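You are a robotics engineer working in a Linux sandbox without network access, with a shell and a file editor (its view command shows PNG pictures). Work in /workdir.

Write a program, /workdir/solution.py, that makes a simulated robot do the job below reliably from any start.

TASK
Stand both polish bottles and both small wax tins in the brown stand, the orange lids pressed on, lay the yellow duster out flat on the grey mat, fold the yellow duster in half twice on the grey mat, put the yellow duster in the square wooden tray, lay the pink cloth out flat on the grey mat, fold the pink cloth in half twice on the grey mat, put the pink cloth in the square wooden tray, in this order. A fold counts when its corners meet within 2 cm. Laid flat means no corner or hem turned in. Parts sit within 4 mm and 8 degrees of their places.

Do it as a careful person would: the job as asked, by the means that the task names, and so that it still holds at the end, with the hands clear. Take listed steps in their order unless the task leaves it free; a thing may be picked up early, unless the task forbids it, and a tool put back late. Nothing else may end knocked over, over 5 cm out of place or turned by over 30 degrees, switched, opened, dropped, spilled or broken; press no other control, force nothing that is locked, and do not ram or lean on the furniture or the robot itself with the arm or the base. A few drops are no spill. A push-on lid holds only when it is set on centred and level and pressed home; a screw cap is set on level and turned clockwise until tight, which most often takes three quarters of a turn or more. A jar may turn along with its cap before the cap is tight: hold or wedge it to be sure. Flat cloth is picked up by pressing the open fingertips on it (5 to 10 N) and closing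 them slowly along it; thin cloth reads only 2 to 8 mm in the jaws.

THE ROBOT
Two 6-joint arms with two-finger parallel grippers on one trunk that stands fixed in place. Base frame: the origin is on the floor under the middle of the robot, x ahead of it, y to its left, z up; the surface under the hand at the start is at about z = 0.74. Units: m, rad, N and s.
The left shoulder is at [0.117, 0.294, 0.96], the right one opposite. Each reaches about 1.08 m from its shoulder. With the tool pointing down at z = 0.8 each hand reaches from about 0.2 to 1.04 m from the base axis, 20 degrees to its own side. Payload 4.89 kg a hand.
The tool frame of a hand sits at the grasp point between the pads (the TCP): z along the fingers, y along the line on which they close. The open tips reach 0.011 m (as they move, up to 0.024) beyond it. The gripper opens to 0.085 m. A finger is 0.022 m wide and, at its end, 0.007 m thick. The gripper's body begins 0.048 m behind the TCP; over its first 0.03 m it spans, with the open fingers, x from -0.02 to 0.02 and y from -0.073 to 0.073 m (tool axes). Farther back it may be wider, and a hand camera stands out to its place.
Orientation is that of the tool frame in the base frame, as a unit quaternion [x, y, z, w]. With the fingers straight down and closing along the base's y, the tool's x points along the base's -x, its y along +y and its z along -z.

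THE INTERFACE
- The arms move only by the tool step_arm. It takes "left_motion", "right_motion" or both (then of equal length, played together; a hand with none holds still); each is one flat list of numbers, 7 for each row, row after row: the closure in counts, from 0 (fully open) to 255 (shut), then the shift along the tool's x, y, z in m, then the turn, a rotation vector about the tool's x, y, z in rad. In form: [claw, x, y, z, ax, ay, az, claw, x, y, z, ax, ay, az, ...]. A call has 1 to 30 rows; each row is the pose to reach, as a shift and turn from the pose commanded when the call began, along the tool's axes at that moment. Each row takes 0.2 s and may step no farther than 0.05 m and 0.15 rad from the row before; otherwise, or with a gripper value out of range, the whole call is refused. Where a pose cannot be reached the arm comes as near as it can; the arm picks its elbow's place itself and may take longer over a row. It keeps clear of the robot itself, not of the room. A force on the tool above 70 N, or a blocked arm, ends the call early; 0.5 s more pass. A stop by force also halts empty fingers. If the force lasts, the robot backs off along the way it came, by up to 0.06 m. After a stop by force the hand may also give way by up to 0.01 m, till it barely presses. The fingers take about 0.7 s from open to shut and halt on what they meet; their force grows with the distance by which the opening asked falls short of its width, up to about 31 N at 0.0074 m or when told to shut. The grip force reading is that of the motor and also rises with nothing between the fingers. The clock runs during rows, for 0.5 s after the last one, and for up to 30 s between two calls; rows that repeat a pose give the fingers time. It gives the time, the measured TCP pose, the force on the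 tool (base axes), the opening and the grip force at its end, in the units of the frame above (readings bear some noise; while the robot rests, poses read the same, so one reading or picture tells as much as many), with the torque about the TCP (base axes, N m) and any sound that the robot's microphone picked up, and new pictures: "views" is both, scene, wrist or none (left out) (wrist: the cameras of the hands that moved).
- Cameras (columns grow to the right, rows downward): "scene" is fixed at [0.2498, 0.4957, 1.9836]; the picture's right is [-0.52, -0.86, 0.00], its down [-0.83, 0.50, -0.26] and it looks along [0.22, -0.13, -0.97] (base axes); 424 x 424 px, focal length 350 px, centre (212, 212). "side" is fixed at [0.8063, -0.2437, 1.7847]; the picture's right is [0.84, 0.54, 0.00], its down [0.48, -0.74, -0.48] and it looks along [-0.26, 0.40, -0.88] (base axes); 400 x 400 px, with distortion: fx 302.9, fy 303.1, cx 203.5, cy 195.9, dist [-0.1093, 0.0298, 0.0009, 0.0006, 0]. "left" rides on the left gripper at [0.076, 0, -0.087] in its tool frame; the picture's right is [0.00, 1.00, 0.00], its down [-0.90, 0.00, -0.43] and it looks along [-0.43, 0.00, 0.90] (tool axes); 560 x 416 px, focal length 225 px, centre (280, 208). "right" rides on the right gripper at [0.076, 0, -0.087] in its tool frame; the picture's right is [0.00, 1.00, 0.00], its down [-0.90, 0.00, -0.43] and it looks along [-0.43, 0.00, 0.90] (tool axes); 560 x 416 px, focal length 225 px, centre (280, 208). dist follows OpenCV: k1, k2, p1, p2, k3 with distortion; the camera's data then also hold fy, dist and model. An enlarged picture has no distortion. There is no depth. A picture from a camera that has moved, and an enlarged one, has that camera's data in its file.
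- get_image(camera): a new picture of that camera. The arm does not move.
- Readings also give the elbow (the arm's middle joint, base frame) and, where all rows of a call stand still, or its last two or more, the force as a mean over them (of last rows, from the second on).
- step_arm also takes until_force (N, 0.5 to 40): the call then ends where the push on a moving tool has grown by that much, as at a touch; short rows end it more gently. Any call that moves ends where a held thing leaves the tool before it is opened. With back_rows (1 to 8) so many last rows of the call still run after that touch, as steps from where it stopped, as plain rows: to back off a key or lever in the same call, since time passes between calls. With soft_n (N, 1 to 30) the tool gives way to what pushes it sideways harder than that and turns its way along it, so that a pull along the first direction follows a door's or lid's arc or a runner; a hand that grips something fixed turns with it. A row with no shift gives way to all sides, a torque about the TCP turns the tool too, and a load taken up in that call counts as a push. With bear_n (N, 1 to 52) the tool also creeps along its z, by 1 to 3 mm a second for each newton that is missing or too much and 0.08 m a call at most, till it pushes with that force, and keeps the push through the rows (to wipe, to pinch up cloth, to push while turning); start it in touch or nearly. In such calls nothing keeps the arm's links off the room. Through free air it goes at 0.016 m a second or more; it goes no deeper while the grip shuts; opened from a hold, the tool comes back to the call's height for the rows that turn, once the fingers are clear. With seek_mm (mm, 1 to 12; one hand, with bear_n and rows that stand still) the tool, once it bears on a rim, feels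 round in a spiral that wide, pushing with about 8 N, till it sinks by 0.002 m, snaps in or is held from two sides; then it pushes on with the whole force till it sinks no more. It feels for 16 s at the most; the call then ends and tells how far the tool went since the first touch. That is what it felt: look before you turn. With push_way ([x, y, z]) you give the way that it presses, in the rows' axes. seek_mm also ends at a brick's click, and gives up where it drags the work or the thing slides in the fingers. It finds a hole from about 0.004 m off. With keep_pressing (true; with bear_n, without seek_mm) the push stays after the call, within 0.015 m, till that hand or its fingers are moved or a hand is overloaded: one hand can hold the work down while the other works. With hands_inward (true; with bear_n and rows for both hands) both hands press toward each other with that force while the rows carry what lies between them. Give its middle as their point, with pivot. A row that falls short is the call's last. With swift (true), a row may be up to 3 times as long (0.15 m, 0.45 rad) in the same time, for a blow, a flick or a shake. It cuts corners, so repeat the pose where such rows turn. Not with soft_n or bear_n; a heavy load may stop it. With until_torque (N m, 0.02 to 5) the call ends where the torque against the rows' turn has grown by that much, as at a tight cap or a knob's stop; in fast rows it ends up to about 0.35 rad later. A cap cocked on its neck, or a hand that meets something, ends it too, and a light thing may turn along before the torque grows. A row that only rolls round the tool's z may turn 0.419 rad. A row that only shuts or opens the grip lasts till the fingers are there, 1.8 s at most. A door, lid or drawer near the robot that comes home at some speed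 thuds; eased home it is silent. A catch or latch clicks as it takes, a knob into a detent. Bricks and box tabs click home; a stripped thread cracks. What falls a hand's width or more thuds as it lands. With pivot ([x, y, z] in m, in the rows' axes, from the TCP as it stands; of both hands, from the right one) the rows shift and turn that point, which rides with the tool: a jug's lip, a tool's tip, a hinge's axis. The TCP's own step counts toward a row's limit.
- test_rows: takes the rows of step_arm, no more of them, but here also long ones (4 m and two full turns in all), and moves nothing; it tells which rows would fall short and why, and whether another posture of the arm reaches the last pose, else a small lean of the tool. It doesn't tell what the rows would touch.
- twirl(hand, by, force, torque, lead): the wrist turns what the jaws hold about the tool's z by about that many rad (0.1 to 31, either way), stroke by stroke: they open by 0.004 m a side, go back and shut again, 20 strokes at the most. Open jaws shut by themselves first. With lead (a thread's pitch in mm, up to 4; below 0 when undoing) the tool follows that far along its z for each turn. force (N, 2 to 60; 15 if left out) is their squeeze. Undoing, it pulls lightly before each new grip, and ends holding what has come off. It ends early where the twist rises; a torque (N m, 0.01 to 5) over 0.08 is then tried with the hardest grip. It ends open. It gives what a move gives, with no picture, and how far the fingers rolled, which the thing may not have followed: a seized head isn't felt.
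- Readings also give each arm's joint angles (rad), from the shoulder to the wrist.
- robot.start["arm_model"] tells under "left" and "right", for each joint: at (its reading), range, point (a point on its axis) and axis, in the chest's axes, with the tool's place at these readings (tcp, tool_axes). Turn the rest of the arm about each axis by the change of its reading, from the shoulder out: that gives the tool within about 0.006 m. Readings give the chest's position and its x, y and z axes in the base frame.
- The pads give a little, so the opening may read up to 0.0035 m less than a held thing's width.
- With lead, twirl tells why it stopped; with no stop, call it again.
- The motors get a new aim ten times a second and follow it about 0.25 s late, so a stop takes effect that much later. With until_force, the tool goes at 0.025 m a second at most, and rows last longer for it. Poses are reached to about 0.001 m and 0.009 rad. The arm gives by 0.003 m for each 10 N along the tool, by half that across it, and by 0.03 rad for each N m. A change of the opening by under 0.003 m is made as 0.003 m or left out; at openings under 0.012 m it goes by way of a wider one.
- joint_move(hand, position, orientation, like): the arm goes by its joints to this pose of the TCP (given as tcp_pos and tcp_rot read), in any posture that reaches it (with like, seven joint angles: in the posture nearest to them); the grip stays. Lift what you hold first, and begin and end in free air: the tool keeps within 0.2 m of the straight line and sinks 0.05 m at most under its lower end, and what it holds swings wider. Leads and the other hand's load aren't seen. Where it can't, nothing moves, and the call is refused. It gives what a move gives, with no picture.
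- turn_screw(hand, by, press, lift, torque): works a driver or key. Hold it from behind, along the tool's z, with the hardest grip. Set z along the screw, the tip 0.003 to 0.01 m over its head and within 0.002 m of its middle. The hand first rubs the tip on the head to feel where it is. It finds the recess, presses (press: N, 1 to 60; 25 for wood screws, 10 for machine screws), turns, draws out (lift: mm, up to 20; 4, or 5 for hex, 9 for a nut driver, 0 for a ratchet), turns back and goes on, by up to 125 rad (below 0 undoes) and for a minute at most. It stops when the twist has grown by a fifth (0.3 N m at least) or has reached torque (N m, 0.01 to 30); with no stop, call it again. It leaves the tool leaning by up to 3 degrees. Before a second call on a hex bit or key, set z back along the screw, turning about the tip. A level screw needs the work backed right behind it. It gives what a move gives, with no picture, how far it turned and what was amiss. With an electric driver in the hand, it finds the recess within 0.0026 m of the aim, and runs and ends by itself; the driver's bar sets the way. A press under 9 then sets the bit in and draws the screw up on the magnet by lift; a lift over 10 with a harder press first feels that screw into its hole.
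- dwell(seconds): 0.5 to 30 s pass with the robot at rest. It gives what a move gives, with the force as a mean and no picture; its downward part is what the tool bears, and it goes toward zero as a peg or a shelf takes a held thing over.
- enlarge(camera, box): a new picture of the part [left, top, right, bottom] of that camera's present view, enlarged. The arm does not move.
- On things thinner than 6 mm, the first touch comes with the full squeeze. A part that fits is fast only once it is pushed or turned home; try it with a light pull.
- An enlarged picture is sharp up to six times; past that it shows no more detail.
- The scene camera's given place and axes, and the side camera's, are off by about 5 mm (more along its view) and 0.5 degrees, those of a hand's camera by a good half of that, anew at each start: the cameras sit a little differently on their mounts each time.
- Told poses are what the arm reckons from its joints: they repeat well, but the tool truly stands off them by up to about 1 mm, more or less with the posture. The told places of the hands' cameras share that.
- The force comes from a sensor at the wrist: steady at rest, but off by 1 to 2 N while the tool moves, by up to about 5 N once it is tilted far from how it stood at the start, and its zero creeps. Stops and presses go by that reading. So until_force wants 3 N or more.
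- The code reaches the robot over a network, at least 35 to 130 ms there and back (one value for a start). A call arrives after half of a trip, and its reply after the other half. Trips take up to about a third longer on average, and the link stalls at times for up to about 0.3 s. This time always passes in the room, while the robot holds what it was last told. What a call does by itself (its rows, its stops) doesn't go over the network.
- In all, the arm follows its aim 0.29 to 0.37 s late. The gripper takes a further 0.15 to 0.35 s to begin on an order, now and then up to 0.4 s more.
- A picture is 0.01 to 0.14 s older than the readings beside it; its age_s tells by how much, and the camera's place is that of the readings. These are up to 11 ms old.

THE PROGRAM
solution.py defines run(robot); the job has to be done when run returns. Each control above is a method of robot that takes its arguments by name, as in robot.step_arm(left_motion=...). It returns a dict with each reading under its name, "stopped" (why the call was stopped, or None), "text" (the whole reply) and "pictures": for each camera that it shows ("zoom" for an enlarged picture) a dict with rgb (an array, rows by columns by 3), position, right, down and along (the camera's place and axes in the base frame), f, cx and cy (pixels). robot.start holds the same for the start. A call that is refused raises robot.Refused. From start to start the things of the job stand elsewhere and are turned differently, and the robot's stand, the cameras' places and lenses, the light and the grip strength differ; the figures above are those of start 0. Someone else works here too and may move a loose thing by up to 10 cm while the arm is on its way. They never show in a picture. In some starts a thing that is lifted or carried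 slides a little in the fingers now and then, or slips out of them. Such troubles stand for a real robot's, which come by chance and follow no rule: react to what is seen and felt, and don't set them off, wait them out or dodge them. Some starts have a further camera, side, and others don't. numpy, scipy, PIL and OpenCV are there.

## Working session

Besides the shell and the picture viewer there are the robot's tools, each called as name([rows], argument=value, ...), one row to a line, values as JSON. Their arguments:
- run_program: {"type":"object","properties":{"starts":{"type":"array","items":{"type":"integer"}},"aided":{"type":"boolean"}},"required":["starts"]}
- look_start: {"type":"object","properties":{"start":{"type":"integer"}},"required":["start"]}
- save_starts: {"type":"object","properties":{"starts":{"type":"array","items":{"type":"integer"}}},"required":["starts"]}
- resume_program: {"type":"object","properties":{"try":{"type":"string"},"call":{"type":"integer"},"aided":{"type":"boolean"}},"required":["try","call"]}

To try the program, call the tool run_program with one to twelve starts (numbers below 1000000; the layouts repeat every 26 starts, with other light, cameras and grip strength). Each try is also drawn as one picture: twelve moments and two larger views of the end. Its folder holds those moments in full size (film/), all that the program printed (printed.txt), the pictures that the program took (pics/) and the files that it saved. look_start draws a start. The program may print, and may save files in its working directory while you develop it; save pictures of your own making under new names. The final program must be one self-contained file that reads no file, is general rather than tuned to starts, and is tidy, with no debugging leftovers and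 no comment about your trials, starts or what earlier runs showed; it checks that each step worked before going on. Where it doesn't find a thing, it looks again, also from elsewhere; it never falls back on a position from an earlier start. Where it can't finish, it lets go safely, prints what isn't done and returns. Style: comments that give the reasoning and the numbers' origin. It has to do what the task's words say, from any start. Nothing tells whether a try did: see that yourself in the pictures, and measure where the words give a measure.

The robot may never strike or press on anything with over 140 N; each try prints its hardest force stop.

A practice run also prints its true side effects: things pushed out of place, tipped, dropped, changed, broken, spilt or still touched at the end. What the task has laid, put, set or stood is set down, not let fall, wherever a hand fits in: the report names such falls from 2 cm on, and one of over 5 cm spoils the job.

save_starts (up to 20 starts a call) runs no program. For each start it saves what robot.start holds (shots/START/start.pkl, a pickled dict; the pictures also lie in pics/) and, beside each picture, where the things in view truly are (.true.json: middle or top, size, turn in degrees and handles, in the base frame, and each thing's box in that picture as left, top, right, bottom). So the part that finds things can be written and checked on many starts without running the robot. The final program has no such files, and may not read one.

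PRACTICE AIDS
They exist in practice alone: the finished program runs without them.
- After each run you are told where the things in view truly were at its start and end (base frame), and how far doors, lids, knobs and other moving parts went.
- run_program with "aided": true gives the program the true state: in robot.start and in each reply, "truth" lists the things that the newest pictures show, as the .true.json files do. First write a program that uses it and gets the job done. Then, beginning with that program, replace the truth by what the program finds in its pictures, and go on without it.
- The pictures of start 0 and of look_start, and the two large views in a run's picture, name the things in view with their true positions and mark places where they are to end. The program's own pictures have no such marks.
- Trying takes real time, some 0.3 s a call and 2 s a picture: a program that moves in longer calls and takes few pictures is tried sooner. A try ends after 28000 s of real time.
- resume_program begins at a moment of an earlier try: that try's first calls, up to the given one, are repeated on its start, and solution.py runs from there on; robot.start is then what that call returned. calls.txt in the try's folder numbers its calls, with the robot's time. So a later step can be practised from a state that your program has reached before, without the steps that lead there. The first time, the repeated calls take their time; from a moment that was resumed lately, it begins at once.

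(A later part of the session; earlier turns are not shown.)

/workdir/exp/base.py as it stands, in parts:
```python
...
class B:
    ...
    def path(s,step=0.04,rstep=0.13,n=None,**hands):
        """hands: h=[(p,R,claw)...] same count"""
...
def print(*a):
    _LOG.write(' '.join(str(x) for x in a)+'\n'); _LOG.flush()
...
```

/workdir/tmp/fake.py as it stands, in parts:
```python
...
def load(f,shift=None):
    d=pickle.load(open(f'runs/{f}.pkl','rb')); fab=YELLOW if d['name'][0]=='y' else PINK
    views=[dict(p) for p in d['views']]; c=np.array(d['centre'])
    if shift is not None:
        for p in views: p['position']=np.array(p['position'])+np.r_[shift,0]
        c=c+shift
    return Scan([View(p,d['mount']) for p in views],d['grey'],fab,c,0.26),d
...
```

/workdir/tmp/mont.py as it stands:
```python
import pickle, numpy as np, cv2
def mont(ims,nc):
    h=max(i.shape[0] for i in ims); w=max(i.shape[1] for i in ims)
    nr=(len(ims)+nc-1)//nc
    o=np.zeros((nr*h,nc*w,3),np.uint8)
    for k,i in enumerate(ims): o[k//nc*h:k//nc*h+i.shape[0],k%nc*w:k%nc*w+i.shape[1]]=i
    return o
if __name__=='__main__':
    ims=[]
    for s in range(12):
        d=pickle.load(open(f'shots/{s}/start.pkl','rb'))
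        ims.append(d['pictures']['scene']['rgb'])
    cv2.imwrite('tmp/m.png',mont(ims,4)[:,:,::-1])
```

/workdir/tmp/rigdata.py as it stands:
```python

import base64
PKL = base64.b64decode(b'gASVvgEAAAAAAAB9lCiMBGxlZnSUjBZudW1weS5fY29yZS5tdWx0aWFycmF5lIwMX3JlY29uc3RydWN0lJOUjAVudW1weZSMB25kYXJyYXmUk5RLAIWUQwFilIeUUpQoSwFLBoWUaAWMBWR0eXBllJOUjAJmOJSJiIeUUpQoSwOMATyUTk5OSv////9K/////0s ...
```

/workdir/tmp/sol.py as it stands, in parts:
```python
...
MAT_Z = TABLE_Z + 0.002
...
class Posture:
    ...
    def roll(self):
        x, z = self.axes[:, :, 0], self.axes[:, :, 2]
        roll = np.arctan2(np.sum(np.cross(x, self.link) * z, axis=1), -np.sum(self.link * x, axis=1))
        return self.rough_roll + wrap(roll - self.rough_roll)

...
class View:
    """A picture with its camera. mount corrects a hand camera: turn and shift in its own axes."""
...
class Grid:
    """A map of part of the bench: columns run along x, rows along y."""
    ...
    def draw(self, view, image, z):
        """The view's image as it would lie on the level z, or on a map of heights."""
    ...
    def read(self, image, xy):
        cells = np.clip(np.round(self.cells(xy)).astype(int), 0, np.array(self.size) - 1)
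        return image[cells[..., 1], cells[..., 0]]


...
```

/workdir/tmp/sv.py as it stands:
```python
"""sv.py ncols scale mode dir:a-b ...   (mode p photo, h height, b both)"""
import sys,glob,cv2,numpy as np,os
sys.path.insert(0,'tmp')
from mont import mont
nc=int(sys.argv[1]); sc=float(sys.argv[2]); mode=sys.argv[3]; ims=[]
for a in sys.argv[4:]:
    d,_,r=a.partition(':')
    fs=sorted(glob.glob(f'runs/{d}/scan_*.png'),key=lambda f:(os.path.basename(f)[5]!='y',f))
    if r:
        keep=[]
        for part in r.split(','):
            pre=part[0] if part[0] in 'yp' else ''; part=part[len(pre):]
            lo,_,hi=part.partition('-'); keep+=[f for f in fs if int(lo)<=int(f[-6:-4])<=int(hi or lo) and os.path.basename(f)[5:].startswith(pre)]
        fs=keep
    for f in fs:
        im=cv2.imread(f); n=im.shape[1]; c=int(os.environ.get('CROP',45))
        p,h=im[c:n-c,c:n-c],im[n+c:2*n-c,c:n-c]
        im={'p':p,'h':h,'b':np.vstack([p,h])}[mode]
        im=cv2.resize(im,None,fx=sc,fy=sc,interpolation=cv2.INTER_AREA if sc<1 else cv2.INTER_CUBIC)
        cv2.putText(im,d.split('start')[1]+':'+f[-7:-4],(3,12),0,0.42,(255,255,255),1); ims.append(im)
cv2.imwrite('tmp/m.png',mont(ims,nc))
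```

View /workdir/tmp/m.png

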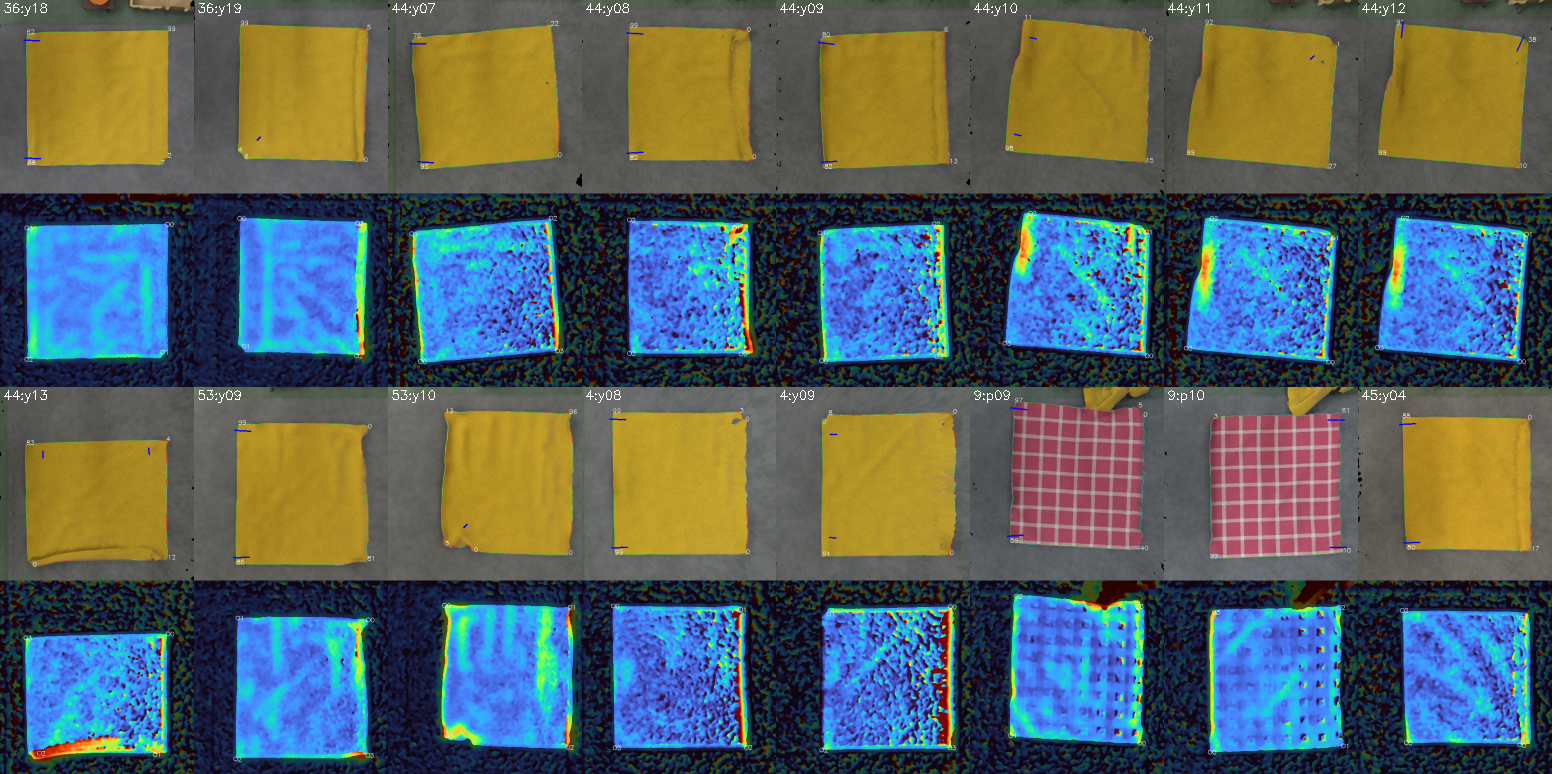

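```bash
cd /workdir; sed -n '/^def edge_grip/,/^def sole/p;/def pinch_poses/,/return found/p' old/src_1000/55_hands.py; grep -n "clamp\|tilt" old/src_1000/60_cloth.py exp/b*.py exp/c*.py 2>/dev/null | head -20; grep -A8 "PAIR" runs/024_start36/log.txt | sed -n 60,90p | cut -c1-220
```

```text
def edge_grip(edge, inward, depth=BLADE, layers=1):
    """The inner finger pins the cloth while the outer one sweeps in over the mat from 7 mm off the
    edge. That stands all layers up between the pads; a pinch from above would take the top one only."""
    gap = depth + 0.007
    if layers == 1 and not V['clamp']: return Grip(edge + (depth - gap / 2) * inward, inward, gap)  # dev
    return Grip(edge + (depth - gap / 2) * inward, inward, gap, gap / 2, layers * LAYER / gap)


def sole(poses, gap):
    def pinch_poses(self, hand, grip, turn=0.0, lean=(0, 0)):
        """The fingertips' poses for a grip, either way round. They lean as near as they can to
        lean, but only about the line of closing, so that both tips stay on the ground."""
        neutral = heading(hand, grip.xy) - turn / 2
        first = neutral + wrap(bearing(grip.inward) - np.pi / 2 - neutral, np.pi)
        found = []
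        for yaw in (first, first - np.pi * np.sign(first - neutral + 1e-9)):
            leans = way(yaw) @ lean + np.array([0, 1, -1, 2, -2, 3, -3, 4, -4, 5, -5]) * 0.11
            poses = np.array([pose(grip.xy, MAT_Z, yaw, by * way(yaw) + grip.tilt * grip.inward)
                              for by in leans if abs(by) < 0.6])
            arms = [Posture(hand, backed(q, TIPS))
                    for q in (poses, raised(poses, 0.05), shifted(poses, grip.held - grip.xy))]
            good = np.all([arm.in_reach() for arm in arms], axis=0)
            good &= arms[0].room(self.rig.corner, self.rig.boxes.values()) > 0.006
            found += list(poses[good][:1])
        return found
old/src_1000/60_cloth.py:343:                if not V['clamp']: targets = [t - 0.012 * hem.inward for t in targets]  # dev
exp/base.py:7:def pose_R(yaw=0., tilt=0., toward=0.):
exp/base.py:10:    return Rot.from_rotvec(ax*tilt).as_matrix()@rz(yaw)@DOWN
exp/base.py:126:def plane_R(h,p,tilt,roll):
exp/base.py:127:    """tool in the arm's plane, leaning outward by tilt, wrist rolled by roll"""
exp/base.py:128:    return rz(psi_of(h,p))@Rot.from_rotvec([0,-tilt,0]).as_matrix()@DOWN@rz(roll)
exp/base.py:131:    z=R[:,2]; tilt=np.arctan2(z@[np.cos(psi),np.sin(psi),0],-z[2])
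exp/base.py:133:    return np.array([*p,tilt,roll])
exp/base.py:135:    """waypoints (x,y,z,tilt,roll[,claw])"""
exp/c3.py:23:        V.update(clamp=bool(rng.random() < 0.6), deep=float(rng.choice([0.031, 0.04])), fold1='AB'[int(rng.random() < 0.6)], fold2='cd'[int(rng.random() < 0.6)], stow='km'[int(rng.random() < 0.4)], peek=False)
  plans 4 0.05
SMOOTH 2 ['left']
--
PAIR 0.71 True 0.26 [1. 0.] flip
  bear 964.2 [(0.7423, 3.94), (0.7427, 4.66)]
  shut 968.1 [(0.7435, 6.21, 0.0024), (0.7443, 6.14, 0.0024)]
  lifted 969.6 [(0.0024, 32.7), (0.0024, 20.9)]
  laid 978.0 [0.0024, 0.0024]
scan y 19 997.8 2276 area 0.0827 open 0.90 e1 262 e2 401 [0.05, 0.01, 0.06, 0.05, 1.0] [[0.417, 0.24, 0.743], [0.427, 0.524, 0.743], [0.677, 0.545, 0.749], [0.679, 0.25, 0.745]]
  flaws [0.7475 1.027  0.1799 0.5671] [1.6663 1.4451 1.6653 1.4522] True
  plans 0 inf
  plans 3 -0.03
--
PAIR 0.44 False 0.25 [1. 0.] flip
  bear 1032.2 [(0.7421, 4.4), (0.7426, 4.55)]
  shut 1039.5 [(0.7436, 6.22, 0.0024), (0.7443, 6.04, 0.0024)]
  lifted 1041.0 [(0.0024, 16.0), (0.0024, 15.3)]
  stretch 1046.2 0.25642947659285803 0.031570523407142004 [(array([-0.1, -3.9,  0.3]), 0.0024), (array([ 0.,  3., -1.]), 0.0024)]
  laid 1051.0 [0.0024, 0.0024]
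scan y 21 1070.9 2458 area 0.0846 open 0.92 e1 277 e2 398 [0.38, 0.0, 0.0, 0.01, 0.21] [[0.754, 0.265, 0.75], [0.741, 0.541, 0.757], [0.487, 0.56, 0.743], [0.477, 0.264, 0.745]]
  flaws [0.7363 0.5765 0.4735 1.1225] [1.3038 2.0606 0.7376 2.0624] True
  plans 4 inf
--
PAIR 0.45 False 0.26 [1. 0.] plain
  bear 1104.5 [(0.7421, 5.01), (0.7436, 4.19)]
  shut 1107.2 [(0.7433, 5.89, 0.0024), (0.7455, 6.16, 0.0024)]
  lifted 1108.8 [(0.0024, 27.5), (0.0024, 22.9)]
  stretch 1116.2 0.2612341201429827 0.026765879857017335 [(array([-0.6, -3. ,  0.5]), 0.0024), (array([-0.7,  2. , -0.8]), 0.0024)]
  laid 1120.9 [0.0024, 0.0024]
scan y 23 1140.7 2615 area 0.0797 open 0.87 e1 273 e2 398 [0.04, 0.01, 0.15, 0.0, 0.13, 0.05] [[0.755, 0.544, 0.743], [0.483, 0.531, 0.757], [0.467, 0.27, 0.743], [0.74, 0.269, 0.743]]
  plans 60 0.47
```

```bash
cd /workdir; cat tmp/fake.py | head -60; cat exp/lab.py; cat tmp/mkd.py; cat build.sh
```

```text
import sys,pickle,time,glob; sys.path.insert(0,'tmp')
from sol import *
import sol
from summ import things
class FakeRobot:
    class Refused(Exception): pass
    def __init__(s):
        s.p={LEFT:np.array([0.45,0.5,1.05]),RIGHT:np.array([0.5,-0.3,1.05])}
        s.R={h:DOWN.copy() for h in HANDS}; s.yaw={h:0.0 for h in HANDS}; s.g={h:JAW for h in HANDS}; s.t=0; s.calls=0; s.trace=[]
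        s.start=s.read(None)
    def read(s,stopped):
        d=dict(time=round(s.t,1),text='',stopped=stopped)
        for h in HANDS:
            d[h+'_tcp_pos']=list(s.p[h]); d[h+'_tcp_rot']=list(Rotation.from_matrix(s.R[h]).as_quat())
            d[h+'_wrist_force']=[0,0,0]; d[h+'_finger_gap']=max(s.g[h],0.002); d[h+'_grip_force']=0
            d[h+'_joint angles']=[0]*6+[SIDE[h]*(s.yaw[h]-heading(h,s.p[h]))]
        return d
    def step_arm(s,left_motion=None,right_motion=None,until_force=None,bear_n=None,**o):
        m={h:np.reshape(x,(-1,7)) for h,x in ((LEFT,left_motion),(RIGHT,right_motion)) if x is not None}
        n={len(x) for x in m.values()}; assert len(n)==1 and max(n)<=30
        p0={h:s.p[h].copy() for h in m}; R0={h:s.R[h].copy() for h in m}
        s.calls+=1; s.t+=0.6
        for i in range(max(n)):
            s.t+=0.2
            for h,rows in m.items():
                p=p0[h]+R0[h]@rows[i,1:4]; R=R0[h]@Rotation.from_rotvec(rows[i,4:]).as_matrix()
                if dist(p,s.p[h])>0.05 or Rotation.from_matrix(R@s.R[h].T).magnitude()>0.15: raise s.Refused('step too long %s %s'%(dist(p,s.p[h]),Rotation.from_matrix(R@s.R[h].T).magnitude()))
                s.yaw[h]+=wrap(bearing(-R[:2,0])-s.yaw[h]); s.p[h]=p; s.R[h]=R; s.g[h]=JAW*(1-rows[i,0]/255)
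                s.trace.append((h,p.copy(),s.yaw[h],s.g[h]))
            if until_force and any((s.p[h]+s.R[h][:,2]*tip_reach(s.g[h]))[2]<MAT_Z+0.002 for h in m): return s.read('the force has changed by as much as was asked')
        return s.read(None)
def load(f,shift=None):
    d=pickle.load(open(f'runs/{f}.pkl','rb')); fab=YELLOW if d['name'][0]=='y' else PINK
    views=[dict(p) for p in d['views']]; c=np.array(d['centre'])
    if shift is not None:
        for p in views: p['position']=np.array(p['position'])+np.r_[shift,0]
        c=c+shift
    return Scan([View(p,d['mount']) for p in views],d['grey'],fab,c,0.26),d
def matof(s): return np.array([k[1] for k in things(s) if k[0]=='grey mat'][0][:2])
def rig_for(mat):
    rig=Rig(FakeRobot()); rig.mat=mat; rig.corner=mat+WALLS
    st=mat+[-0.015,-0.411]
    rig.keep_clear_of('stand', st, way(np.pi / 2), STAND_HALF, SEAT[LID] + LID.height)
    rig.keep_clear_of('bottles', st + [0, -0.07], way(np.pi / 2), (0.05, 0.02), SEAT[BOTTLE] + BOTTLE.height)
    rig.keep_clear_of('tray', mat+[0.18,-0.415], way(np.pi/2), TRAY_HALF, TRAY_RIM)
    rig.robot.p={h:rig.park(h)[:3] for h in HANDS}; rig.robot.R={h:frames(rig.park(h))[0] for h in HANDS}; rig.robot.yaw={h:rig.park(h)[3] for h in HANDS}
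    rig.state=rig.robot.read(None)
    return rig
sol.note=lambda *a: print(*a) if not str(a[0]).startswith(('  bear','  shut','  lifted','  laid','  ironed','  stretch','  !!','  plans')) else None
Cloth.show=lambda *a: None
def synth(centre,a,b,yaw=0.0):
    sc=Scan.__new__(Scan); sc.grid=g=Grid(centre,0.26,0.001)
    d=g.points()-centre
    sc.mask,contour=largest_patch((np.abs(d@way(yaw))<a/2)&(np.abs(d@across(way(yaw)))<b/2))
    sc.height=np.where(sc.mask,0.0015,0).astype(np.float32); sc.trust=np.ones(sc.mask.shape); sc.area=a*b; sc.middle=np.array(centre)
    sc.trace(contour); sc.corners=sc.find_corners(); return sc


class Lab:
    """Experiments from a resumed state, with one hand watching from the side."""
    def __init__(self, robot, pkl, fabric, place):
        self.rig = rig = Rig(robot)
        rig.mount, rig.grey, rig.mat = pickle.loads(pkl)
        rig.corner = rig.mat + WALLS
        for h in HANDS: rig.opening[h] = min(JAW, rig.gap(h))
        st = rig.mat + [-0.015, -0.411]
        rig.keep_clear_of('stand', st, way(np.pi / 2), STAND_HALF, SEAT[LID] + LID.height)
        rig.keep_clear_of('bottles', st + [0, -0.07], way(np.pi / 2), (0.05, 0.02), SEAT[BOTTLE] + BOTTLE.height)
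        self.hands = Hands(rig); self.tray = Tray(rig)
        self.c = Cloth(rig, self.hands, self.tray, fabric); self.c.place = np.array(place)
        self.n = 0; self.eye = None

    def watch(self, hand, xy, d, far=0.2):
        self.eye, self.at = hand, np.r_[xy, MAT_Z + 0.02]
        psi = heading(hand, xy - far * d)
        q = pose(xy - far * d, 0.80, psi + wrap(bearing(d) - psi), 0.35 * d)
        try:
            self.rig.travel({hand: q}, JAW, floor=0.86)
        except Trouble as e:
            note('no watch', e)

    def snap(self, tag, half=0.07, at=None):
        rig, h = self.rig, self.eye
        if h is None: return
        axes = rig.axes(h)
        local = ((self.at if at is None else at) - rig.state[h + '_tcp_pos'] - axes @ CAMERA_AT) @ (axes @ CAMERA_AXES.T)
        u, v = 225 * local[:2] / local[2] + [280, 208]; r = 225 * half / local[2]
        box = [max(u - r, 0), max(v - 0.74 * r, 0), min(u + r, 559), min(v + 0.74 * r, 415)]
        im = rig.look(h, box).rgb[::-1, ::-1, ::-1].copy()
        t = next((t for t in rig.truth or [] if t['name'] == self.c.fabric.name), None)
        cv2.putText(im, tag, (5, 20), 0, 0.7, (255, 255, 255), 2)
        cv2.imwrite('snap_%02d.png' % self.n, im); self.n += 1
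        c = t and np.array(t['own_corners'])
        note('snap', tag, rig.state['time'], [(round(rig.gap(x), 4), self.hands.tips(x)[:3].round(4), rig.force(x)) for x in HANDS if x != h][0], t and ((c - c[0] * [1, 1, 0] - [0, 0, MAT_Z]) * 1000).round().astype(int).tolist())

    def pinch(self, hand, grip, yaw, force=6, snaps=True):
        rig, hands = self.rig, self.hands
        q = pose(grip.xy, MAT_Z, yaw, grip.tilt * grip.inward)
        rig.travel({hand: within_reach(hand, raised(q, 0.06), TIPS)}, grip.gap, floor=0.86)
        hands.go({hand: raised(q, 0.035)})
        hands.press({hand: q}, force)
        if snaps: self.snap('pressed')
        shares = np.linspace(0, 1, int(grip.gap / 0.004) + 1)[1:]
        base = rig.pose(hand)
        for part in np.array_split(shares, 2 if snaps else 1):
            rig.move({hand: [np.r_[shifted(at_height(base, rig.pose(hand)[2]), t * (grip.held - grip.xy)), (1 - t) * grip.gap] for t in part]}, bear_n=force)
            if snaps: self.snap('closing')
        hands.go({hand: [raised(hands.tips(hand), z) for z in (0.004, 0.008, 0.012, 0.025)]})
        self.snap('lifted')

    def release(self, hand, pull, gap=0.014, back=0.045):
        rig, hands = self.rig, self.hands
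        self.snap('laid')
        rig.move({hand: raised(rig.pose(hand), 0.004)}, gap, despite_loss=True)
        self.snap('opened')
        q = rig.pose(hand)
        rig.move({hand: [shifted(raised(q, 0.004), back * pull), shifted(raised(q, 0.03), (back + 0.02) * pull)]}, step=0.008, despite_loss=True)
        self.snap('gone')
        rig.withdraw([hand], 0.08)
        self.snap('later')

    def eyes(self, tag, hands=HANDS):
        for h in hands:
            im = self.rig.look(h, [130, 90, 430, 312]).rgb[:, :, ::-1].copy()
            cv2.putText(im, tag + ' ' + h[0], (5, 20), 0, 0.7, (255, 255, 255), 2)
            cv2.imwrite('snap_%02d.png' % self.n, im); self.n += 1
        self.tell(tag)

    def tell(self, tag):
        rig = self.rig
        t = next((t for t in rig.truth or [] if t['name'] == self.c.fabric.name), None)
        c = t and np.array(t['own_corners'])
        note('snap', tag, rig.state['time'], [round(rig.gap(x), 4) for x in HANDS], t and ((c - c[0] * [1, 1, 0] - [0, 0, MAT_Z]) * 1000).round().astype(int).tolist())

    def halve(self, scan, points, along, length, bias, gap=0.036, only=None):
        """centre-lift by two points; the leading half is longer by 2*bias"""
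        c = self.c
        def options():
            for sense in (1, -1):
                grips = [Grip(p - sense * bias * along, along, gap) for p in points]
                for handicap, plan in c.hangs_by_two(grips, length - 0.015, dist(*points), 0.08):
                    if way(bearing(plan.pull) - plan.turn) @ along * sense > 0 and (only is None or (plan.pull @ only > 0.9 and abs(plan.turn) < 0.7)):
                        yield handicap, plan
        plan = self.hands.easiest(options())
        note('HALVE', plan.pull.round(2), round(plan.turn, 2), {h: q.round(3) for h, q in plan.starts.items()})
        c.show(scan, plan)
        return plan

    def do(self, plan, look=True, pinch=None):
        rig, hands, c = self.rig, self.hands, self.c
        hs = list(plan.starts)
        if pinch: pinch(plan)
        else: hands.pinch(plan)
        if look: self.eyes('lifted', hs)
        hands.go(plan.up, 0.03)
        if look: self.eyes('up', hs)
        hands.go(plan.down, 0.03)
        if look: self.eyes('laid', hs)
        rig.set_gap(hs, max(g.gap for g in plan.grips.values()), despite_loss=True)
        rig.withdraw(hs, 0.09)
        c.place = np.mean([p[-1][:2] for p in plan.down.values()], axis=0) - 0.075 * plan.pull

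    def shut(self, plan, force=6):
        rig, hands = self.rig, self.hands
        gap = max(g.gap for g in plan.grips.values())
        hands.press(plan.starts, force)
        rig.move({h: [np.r_[shifted(rig.pose(h), t * (g.held - g.xy)), (1 - t) * gap] for t in (0.33, 0.67, 1)] for h, g in plan.grips.items()}, bear_n=force)
        hands.go({h: [raised(hands.tips(h), z) for z in (0.004, 0.008, 0.012, 0.025)] for h in plan.starts})

    def carry(self, scan, grip, length, pull, centre, roll=0.0, side=None, eye=LEFT):
        """right hand alone; roll leans the tool about the closing line toward `side`"""
        rig, hands, c = self.rig, self.hands, self.c
        drag = 0.06
        plan = hands.easiest(hands.hangs({RIGHT: grip}, length, 0, centre - (length / 2 + drag) * pull, pull, drag))
        note('CARRY', plan.pull.round(2), round(plan.turn, 2), plan.starts[RIGHT].round(3), plan.down[RIGHT][-1].round(3))
        c.show(scan, plan)
        hands.hover(plan, grip.gap)
        hands.press(plan.starts, 6); self.eyes('pressed', [RIGHT])
        self.shut(plan); self.eyes('lifted', [RIGHT])
        hands.go(plan.up, 0.03); self.eyes('up', [RIGHT])
        self.far_eye('up', hands.tips(RIGHT)[:3] - [0, 0, 0.08])
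        hands.go(plan.down, 0.03); self.eyes('laid', [RIGHT])
        rig.set_gap([RIGHT], grip.gap, despite_loss=True)
        rig.withdraw([RIGHT], 0.09)
        c.place = centre

    def far_eye(self, tag, at, hand=LEFT):
        rig = self.rig
        d = unit(at[:2] - rig.pose(hand)[:2])
        psi = heading(hand, at[:2] - 0.26 * d)
        try:
            rig.travel({hand: within_reach(hand, pose(at[:2] - 0.26 * d, 0.84, psi + wrap(bearing(d) - psi), 0.9 * d))}, JAW, floor=0.86)
        except Trouble as e:
            note('no watch', e); return
        self.eye = hand
        self.snap(tag, 0.15, at)
        rig.travel({hand: rig.park(hand)}, JAW)
"""mkd.py run_dir exp/x.py : builds solution.py from src + lab + rig data + x"""
import sys,subprocess,pickle,base64
raw=open(f'runs/{sys.argv[1]}/rig.pkl','rb').read()
open('tmp/rigdata.py','w').write('\nimport base64\nPKL = base64.b64decode(%r)\n'%base64.b64encode(raw))
subprocess.run(['./build.sh','exp/lab.py','tmp/rigdata.py',sys.argv[2]])
#!/bin/bash
# ./build.sh exp/x.py : dev build with that main;  ./build.sh dev : real main with logs;  ./build.sh final
cd /workdir
case "$1" in
 final) cat src/*.py | grep -v '# dev$' | python3 -c "
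import sys,re
s=sys.stdin.read(); s=re.sub(r'\n{4,}','\n\n\n',s); print(s.rstrip())" > solution.py ;;
 dev) cat src/*.py > solution.py ;;
 *) cat src/*.py "$@" > solution.py ;;
esac
python3 -m py_compile solution.py && cp solution.py tmp/sol.py
```

```bash
cd /workdir; cat > tmp/lay.py <<'EOF'
"""per two-hand lay: state of held and trailing corners afterwards (from the truth corners and the saved outline picture)"""
import sys,re,glob,os,numpy as np,pickle,collections
def parse(d):
    ev=[]; clamp=None
    for l in open(d+'/log.txt'):
        l=l.strip().replace('np.float64','').replace('array','')
        if l.startswith('CLOTH'): clamp="'clamp': True" in l
        if l.startswith('scan'):
            w=l.split(); m=re.search(r'open (\S+)',l)
            if not m: ev.append(dict(k='scan',open=None)); continue
            ev.append(dict(k='scan',n=w[1]+'%02d'%int(w[2]),open=float(m[1]),c=np.array(eval(l[l.index('[['):]))))
        elif l.startswith('PAIR'): ev.append(dict(k='pair',whole='True' in l,flip='flip' in l,pull=np.array([float(x) for x in re.search(r'\[(.*?)\]',l)[1].split()]),clamp=clamp,line=l))
        elif l.startswith('laid') and ev[-1]['k']=='pair': ev[-1]['gaps']=eval(l[l.index('['):])
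        elif l.startswith('TROUBLE'): ev.append(dict(k='t'))
    return ev
rows=[]
for a in sys.argv[1:]:
  for d in sorted(glob.glob(f'runs/{a}_*')):
    ev=parse(d)
    for i,e in enumerate(ev):
        if e['k']=='pair' and i+1<len(ev) and ev[i+1]['k']=='scan' and ev[i+1]['open'] and 'gaps' in e and ev[i-1].get('open'):
            rows.append((d[5:],ev[i-1],e,ev[i+1]))
if __name__=='__main__':
  for d,a,e,b in rows:
    if a['open']>0.9 or e['whole']:
        c=b['c']; s=c[:,:2]@e['pull']; o=np.argsort(s)
        print(d,b['n'],'W' if e['whole'] else '-','flip ' if e['flip'] else 'plain','clamp' if e['clamp'] else '     ',e['pull'],[round(g*1000,1) for g in e['gaps']],a['open'],'->',b['open'],'z held',((c[o[2:],2]-.742)*1000).round(),'trail',((c[o[:2],2]-.742)*1000).round())
EOF
python3 tmp/lay.py 017 024 | sort -k4,5 -s | cut -c1-150
```

```text
024_start29 y08 W flip        [0. 1.] [2.7, 2.4] 0.97 -> 0.98 z held [ 1. 10.] trail [14. 26.]
024_start44 y13 W flip        [0. 1.] [2.4, 2.8] 0.97 -> 0.91 z held [16. 12.] trail [6. 9.]
024_start44 y15 - flip        [0. 1.] [2.8, 2.4] 0.91 -> 0.9 z held [12. 14.] trail [3. 5.]
017_start0 p05 W flip        [1. 0.] [2.0, 2.5] 0.73 -> 0.95 z held [18.  7.] trail [1. 9.]
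017_start19 y05 W flip        [1. 0.] [1.6, 1.9] 0.56 -> 0.9 z held [15.  9.] trail [ 1. 15.]
017_start19 y06 W flip        [1. 0.] [2.6, 2.6] 0.9 -> 0.91 z held [16.  1.] trail [1. 1.]
017_start19 p04 W flip        [1. 0.] [2.6, 2.6] 0.36 -> 0.71 z held [15. 16.] trail [6. 1.]
017_start19 p09 - flip        [1. 0.] [2.6, 2.6] 0.93 -> 0.87 z held [ 5. 32.] trail [ 6. 16.]
017_start23 y06 W flip        [1. 0.] [2.4, 2.4] 0.8 -> 0.86 z held [18. 14.] trail [15.  1.]
017_start9 p10 W flip        [1. 0.] [1.6, 2.1] 0.97 -> 0.99 z held [4. 1.] trail [ 1. 14.]
024_start29 y15 - flip        [1. 0.] [2.4, 2.0] 0.99 -> 0.9 z held [ 6. 15.] trail [ 1. 12.]
024_start29 y25 - flip        [1. 0.] [2.4, 2.4] 0.99 -> 0.82 z held [ 6. 16.] trail [3. 1.]
024_start30 y09 W flip        [1. 0.] [6.5, 2.9] 0.89 -> 0.75 z held [4. 3.] trail [1. 6.]
024_start34 y10 W flip        [1. 0.] [2.4, 2.4] 0.68 -> 0.9 z held [4. 6.] trail [8. 1.]
024_start36 y15 - flip        [1. 0.] [2.8, 2.4] 0.91 -> 0.81 z held [7. 3.] trail [13.  9.]
024_start36 y16 W flip        [1. 0.] [2.0, 1.6] 0.81 -> 1.0 z held [8. 1.] trail [3. 1.]
024_start36 y19 W flip        [1. 0.] [2.4, 2.4] 1.0 -> 0.9 z held [7. 3.] trail [1. 1.]
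024_start36 y30 - flip        [1. 0.] [2.4, 2.4] 0.91 -> 0.81 z held [17.  6.] trail [ 8. 20.]
024_start44 y06 W flip        [1. 0.] [2.4, 2.0] 0.76 -> 0.98 z held [ 3. 17.] trail [1. 3.]
024_start44 y08 W flip        [1. 0.] [2.4, 2.4] 0.99 -> 0.85 z held [6. 2.] trail [1. 1.]
024_start44 y09 W flip        [1. 0.] [2.4, 2.4] 0.85 -> 0.89 z held [2. 3.] trail [1. 7.]
024_start44 y10 W flip        [1. 0.] [2.4, 2.4] 0.89 -> 0.96 z held [14.  3.] trail [1. 1.]
024_start44 y18 - flip        [1. 0.] [2.4, 2.4] 0.91 -> 0.74 z held [18. 17.] trail [1. 1.]
024_start45 y04 W flip        [1. 0.] [2.4, 2.4] 0.87 -> 0.89 z held [ 5. 16.] trail [ 1. 12.]
024_start45 y05 W flip        [1. 0.] [1.7, 2.4] 0.89 -> 1.0 z held [12.  1.] trail [ 2. 13.]
024_start45 y19 - flip        [1. 0.] [2.4, 2.7] 0.96 -> 0.85 z held [13.  1.] trail [ 1. 13.]
024_start45 y23 W flip        [1. 0.] [2.7, 2.4] 0.9 -> 0.81 z held [ 4. 20.] trail [1. 3.]
024_start45 y28 - flip        [1. 0.] [2.7, 2.7] 0.98 -> 0.88 z held [2. 3.] trail [11.  2.]
024_start53 y10 W flip        [1. 0.] [2.4, 2.4] 0.98 -> 0.95 z held [18. 15.] trail [9. 1.]
024_start53 y15 W flip        [1. 0.] [2.4, 2.8] 0.81 -> 0.78 z held [3. 5.] trail [12.  1.]
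017_start10 y05 W flip  clamp [1. 0.] [2.1, 2.3] 0.88 -> 0.95 z held [19.  1.] trail [1. 1.]
017_start3 y07 W flip  clamp [0. 1.] [2.9, 2.0] 0.6 -> 0.97 z held [12.  8.] trail [1. 4.]
017_start4 y06 W flip  clamp [1. 0.] [2.5, 2.9] 0.67 -> 1.0 z held [11. 15.] trail [1. 2.]
017_start4 y09 W flip  clamp [1. 0.] [2.9, 2.9] 1.0 -> 0.98 z held [16. 16.] trail [1. 1.]
017_start7 p04 W flip  clamp [0. 1.] [2.3, 2.3] 0.63 -> 0.86 z held [16.  1.] trail [2. 1.]
017_start9 y04 W flip  clamp [1. 0.] [2.3, 2.1] 0.53 -> 0.38 z held [ 4. 12.] trail [15.  1.]
017_start18 y04 W plain       [-1.  0.] [2.3, 2.3] 0.79 -> 0.96 z held [1. 1.] trail [1. 1.]
024_start29 y18 - plain       [0. 1.] [2.4, 2.0] 0.96 -> 0.83 z held [12. 16.] trail [1. 2.]
017_start0 y03 W plain       [1. 0.] [2.5, 2.5] 0.35 -> 1.0 z held [1. 1.] trail [2. 1.]
017_start19 y09 - plain       [1. 0.] [2.6, 1.6] 0.93 -> 0.94 z held [1. 1.] trail [ 1. 15.]
024_start29 y05 W plain       [1. 0.] [2.4, 2.4] 0.83 -> 0.91 z held [ 1. 11.] trail [1. 4.]
024_start29 y11 - plain       [1. 0.] [2.4, 2.7] 0.98 -> 0.85 z held [10.  1.] trail [ 5. 26.]
024_start29 y22 - plain       [1. 0.] [2.7, 2.4] 0.99 -> 0.89 z held [ 1. 19.] trail [ 5. 21.]
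024_start32 y05 W plain       [1. 0.] [2.0, 2.0] 0.69 -> 0.95 z held [1. 1.] trail [8. 1.]
024_start34 y11 W plain       [1. 0.] [2.4, 2.0] 0.9 -> 0.88 z held [17.  3.] trail [4. 1.]
024_start36 y23 - plain       [1. 0.] [2.4, 2.4] 0.93 -> 0.87 z held [1. 1.] trail [ 1. 15.]
024_start36 y29 W plain       [1. 0.] [2.4, 2.8] 0.94 -> 0.91 z held [1. 1.] trail [ 1. 12.]
024_start45 y03 W plain       [1. 0.] [2.4, 2.4] 0.46 -> 0.87 z held [1. 1.] trail [9. 2.]
024_start45 y17 W plain       [1. 0.] [2.0, 2.7] 0.58 -> 0.95 z held [7. 1.] trail [2. 1.]
024_start53 y12 - plain       [1. 0.] [2.0, 2.8] 0.98 -> 0.88 z held [1. 6.] trail [ 1. 10.]
024_start59 y19 W plain       [1. 0.] [2.3, 2.7] 0.89 -> 0.98 z held [2. 6.] trail [ 2. 16.]
024_start59 y22 - plain       [1. 0.] [2.7, 2.7] 0.98 -> 0.88 z held [1. 1.] trail [17.  3.]
017_start1 y03 W plain clamp [1. 0.] [2.3, 2.3] 0.45 -> 0.99 z held [1. 1.] trail [3. 1.]
017_start10 y08 - plain clamp [1. 0.] [2.7, 2.1] 0.96 -> 0.97 z held [9. 1.] trail [1. 1.]
017_start18 p03 W plain clamp [1. 0.] [2.3, 2.3] 0.41 -> 0.37 z held [1. 1.] trail [15. 10.]
017_start5 y04 W plain clamp [1. 0.] [2.9, 3.1] 0.41 -> 0.34 z held [10.  1.] trail [1. 1.]
```

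```bash
cd /workdir; python3 - <<'EOF'
import glob,re,numpy as np
for d in sorted(glob.glob('runs/024_*')):
    L=open(d+'/log.txt').read().split('\n')
    for i,l in enumerate(L):
        m=re.search(r'open (\S+)',l)
        if l.startswith('scan') and m and float(m[1])>=0.965:
            c=np.array(eval(l[l.index('[['):]))
            s=np.linalg.norm(c[:,:2]-np.roll(c,-1,0)[:,:2],axis=1)*1000
            dg=np.linalg.norm(c[:2,:2]-c[2:,:2],axis=1)*1000
            print(d[14:],l.split()[2],m[1],'a',l.split()[6],s.round(),dg.round(),((c[:,2]-.742)*1000).round(),re.sub(r'(\.\d\d)\d*',r'\1',L[i+1]) if 'flaws' in L[i+1] else 'ACCEPTED')
EOF
CROP=60 python3 tmp/sv.py 7 0.55 b 024_start29:y7,y9,y14,y21,y24 024_start36:y16,y18 024_start44:y7 024_start45:y6,y27 024_start53:y9,y11 024_start59:y21 024_start32:y6
```

```text
29 6 0.97 a 0.0904 [264. 276. 292. 308.] [427. 376.] [ 1.  1.  1. 11.]   flaws [2.65 0.27 0.57 0.98] [1.02 0.37  0.47 0.90] True
29 7 0.97 a 0.0908 [257. 280. 291. 309.] [427. 374.] [ 1.  2.  1. 11.]   flaws [0.85 2.89 0.15 0.60 ] [0.85 0.51 0.38  0.44] True
29 8 0.98 a 0.0907 [262. 287. 293. 308.] [419. 393.] [14. 26. 10.  1.]   flaws [0.68  2.56  1.06 0.41] [0.56   0.47 0.48 0.82] True
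29 9 0.99 a 0.0911 [262. 287. 294. 308.] [419. 393.] [14. 25. 11.  1.]   flaws [0.63 2.77 0.98 0.42] [0.55 0.36 0.52 0.74] True
29 10 0.98 a 0.0912 [262. 286. 294. 308.] [420. 392.] [14. 25. 10.  1.]   flaws [0.54 2.80 0.97 0.39] [0.59  0.40 0.61 0.80] True
29 13 0.97 a 0.0904 [262. 294. 292. 296.] [416. 392.] [20. 26.  5.  1.]   flaws [0.47  2.54 0.59 0.89 ] [0.50 0.50 0.70 0.60] True
29 14 0.99 a 0.0910 [264. 292. 292. 298.] [419. 392.] [20. 26.  5.  1.]   flaws [0.41  2.65 1.10 0.78] [0.54 0.48 0.65 0.51] True
29 19 0.97 a 0.0895 [256. 277. 288. 292.] [419. 366.] [16. 21.  6.  1.]   flaws [0.50  2.89 1.33 0.65] [1.62 0.60 0.69 0.76] True
29 20 0.99 a 0.0910 [257. 279. 290. 297.] [421. 370.] [16. 15.  5.  1.]   flaws [0.46 3.05 0.94 1.39] [0.64 1.46 0.90 0.72] True
29 21 0.99 a 0.0915 [260. 283. 292. 305.] [422. 382.] [16. 21.  6.  1.]   flaws [0.50 2.80  1.01 0.66] [0.67 1.35 0.64 0.64] False
29 23 0.97 a 0.0899 [252. 282. 286. 288.] [412. 369.] [18.  6.  3. 10.]   flaws [1.49   0.34 2.63 1.14] [0.75 0.49 0.85 0.99] True
29 24 0.99 a 0.0898 [262. 297. 281. 289.] [411. 388.] [18. 25.  4. 12.]   flaws [1.82 0.37 2.23 0.80] [0.65 0.50 0.55 0.97] True
32 9 0.98 a 0.0895 [289. 308. 287. 307.] [429. 413.] [ 7.  1.  1. 10.] ACCEPTED
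36 16 1.00 a 0.0924 [285. 303. 287. 310.] [434. 404.] [1. 8. 3. 1.]   flaws [0.96 0.31 1.00 0.22] [0.49 0.66 0.43 0.32 ] True
36 17 1.00 a 0.0927 [285. 303. 291. 313.] [434. 409.] [1. 8. 3. 1.]   flaws [0.30 0.47 0.20 1.06 ] [0.61 0.42 0.33 0.49] True
36 18 1.00 a 0.0924 [284. 302. 292. 313.] [434. 409.] [1. 8. 4. 1.]   flaws [0.36 0.56 0.20 1.03] [0.70 0.57 0.3    0.52] True
44 6 0.98 a 0.0909 [285. 311. 293. 304.] [431. 414.] [ 3.  1.  3. 17.]   flaws [0.29 0.67 0.85 1.44] [0.39 0.65 1.99 0.83] True
44 7 0.99 a 0.0914 [285. 312. 295. 305.] [431. 415.] [ 4.  1.  2. 17.]   flaws [0.36 0.58 0.72 0.81] [0.57 0.62 1.57 0.47] True
44 12 0.97 a 0.0891 [283. 276. 294. 318.] [411. 416.] [ 3. 13.  1.  1.]   flaws [0.64 0.83 0.29 1.04] [0.58 2.21 0.66 2.21] True
45 5 1.00 a 0.0918 [286. 303. 285. 318.] [429. 414.] [ 2. 13. 12.  1.]   flaws [0.27 1.03 1.39 0.55] [0.28 0.60 1.40 0.47] True
45 6 1.00 a 0.0921 [289. 305. 285. 318.] [431. 416.] [ 2. 12.  9.  1.]   flaws [0.25 0.85 0.66 0.50] [0.24 0.48   1.00 0.48] True
45 27 0.98 a 0.0901 [264. 297. 289. 314.] [428. 395.] [14.  1. 10.  1.]   flaws [0.74 1.96 0.54 0.57] [0.94 0.86 0.93  1.49] True
53 8 0.97 a 0.0898 [293. 307. 292. 301.] [429. 415.] [ 7.  1.  1. 15.]   flaws [1.51 0.26 0.47 0.52] [0.49 0.78 0.77 0.82] True
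53 9 0.98 a 0.0894 [290. 313. 294. 301.] [427. 420.] [ 4.  1.  1. 15.]   flaws [1.43 0.28 0.45 0.55 ] [0.79 1.64 0.69 1.65] True
53 11 0.98 a 0.0905 [281. 312. 281. 299.] [426. 403.] [ 9. 15.  9.  1.]   flaws [0.53 1.40 0.55 0.96] [0.52 1.12 0.64 1.12] True
59 5 1.00 a 0.0913 [289. 307. 293. 311.] [428. 421.] [ 5. 11.  3.  1.] ACCEPTED
59 19 0.98 a 0.0896 [286. 309. 268. 295.] [427. 392.] [ 2.  6.  2. 16.]   flaws [0.37 1.35 0.65 0.99] [0.96 0.73 0.52 0.71] True
59 20 0.98 a 0.0905 [286. 308. 268. 294.] [426. 391.] [ 1.  6.  2. 18.]   flaws [0.31 1.81 0.51 1.07] [0.73 0.46 0.64 0.56] True
59 21 0.98 a 0.0908 [288. 309. 268. 294.] [429. 390.] [ 2.  5.  1. 18.]   flaws [0.27 1.77 0.60 0.99] [1.00 0.53 0.65 0.50] True
```

View /workdir/tmp/m.png

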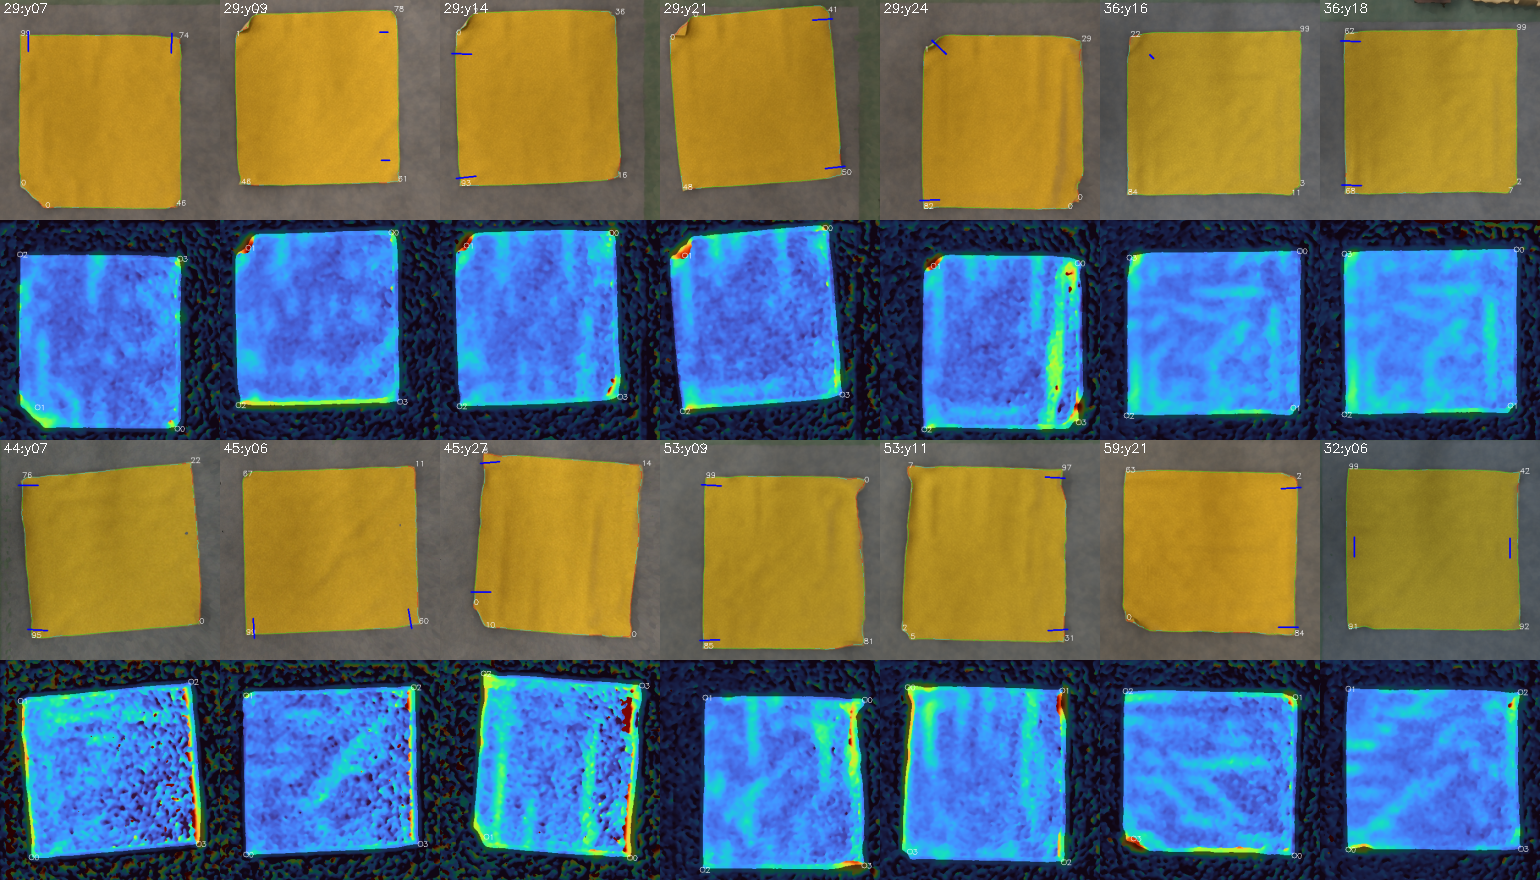

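```bash
cd /workdir; cat > tmp/zc.py <<'EOF'
"""zc.py ncols half run:scan:corner ... zoom on a true corner in the first and third view"""
import sys,pickle; sys.path.insert(0,'tmp')
from sol import *
from mont import mont
ims=[]; half=float(sys.argv[2])
for a in sys.argv[3:]:
    r,n,k=a.split(':'); d=pickle.load(open(f'runs/{r}/scan_{n}.pkl','rb'))
    c=np.array(d['truth']['own_corners'])[int(k)]
    for v in (0,2):
        view=View(d['views'][v],d['mount']); g=Grid(c[:2],half,half/110)
        im=g.draw(view,view.rgb,MAT_Z+0.004)[:,:,::-1].copy()
        im=np.clip((im.astype(float)-im.mean())*1.8+120,0,255).astype('u1')
        cv2.putText(im,r.split('start')[1]+':'+n+' z%.0f'%((c[2]-MAT_Z)*1000),(3,12),0,0.42,(255,255,255),1); ims.append(im)
cv2.imwrite('tmp/m.png',mont(ims,int(sys.argv[1])))
EOF
python3 tmp/zc.py 6 0.06 024_start29:y0{4,5,7,8,9}:1 024_start29:y{14,21,24}:1 024_start59:y21:3; ls runs/024_start29/pics | head -3; ls runs/024_start29/pics | wc -l; grep -n "zoom\|enlarge" runs/024_start29/calls.txt | head -3
```

```text
000_left.json
000_left.png
000_right.json
490
30:30 44.9 s enlarge
32:32 48.7 s enlarge
34:34 51.4 s enlarge
```

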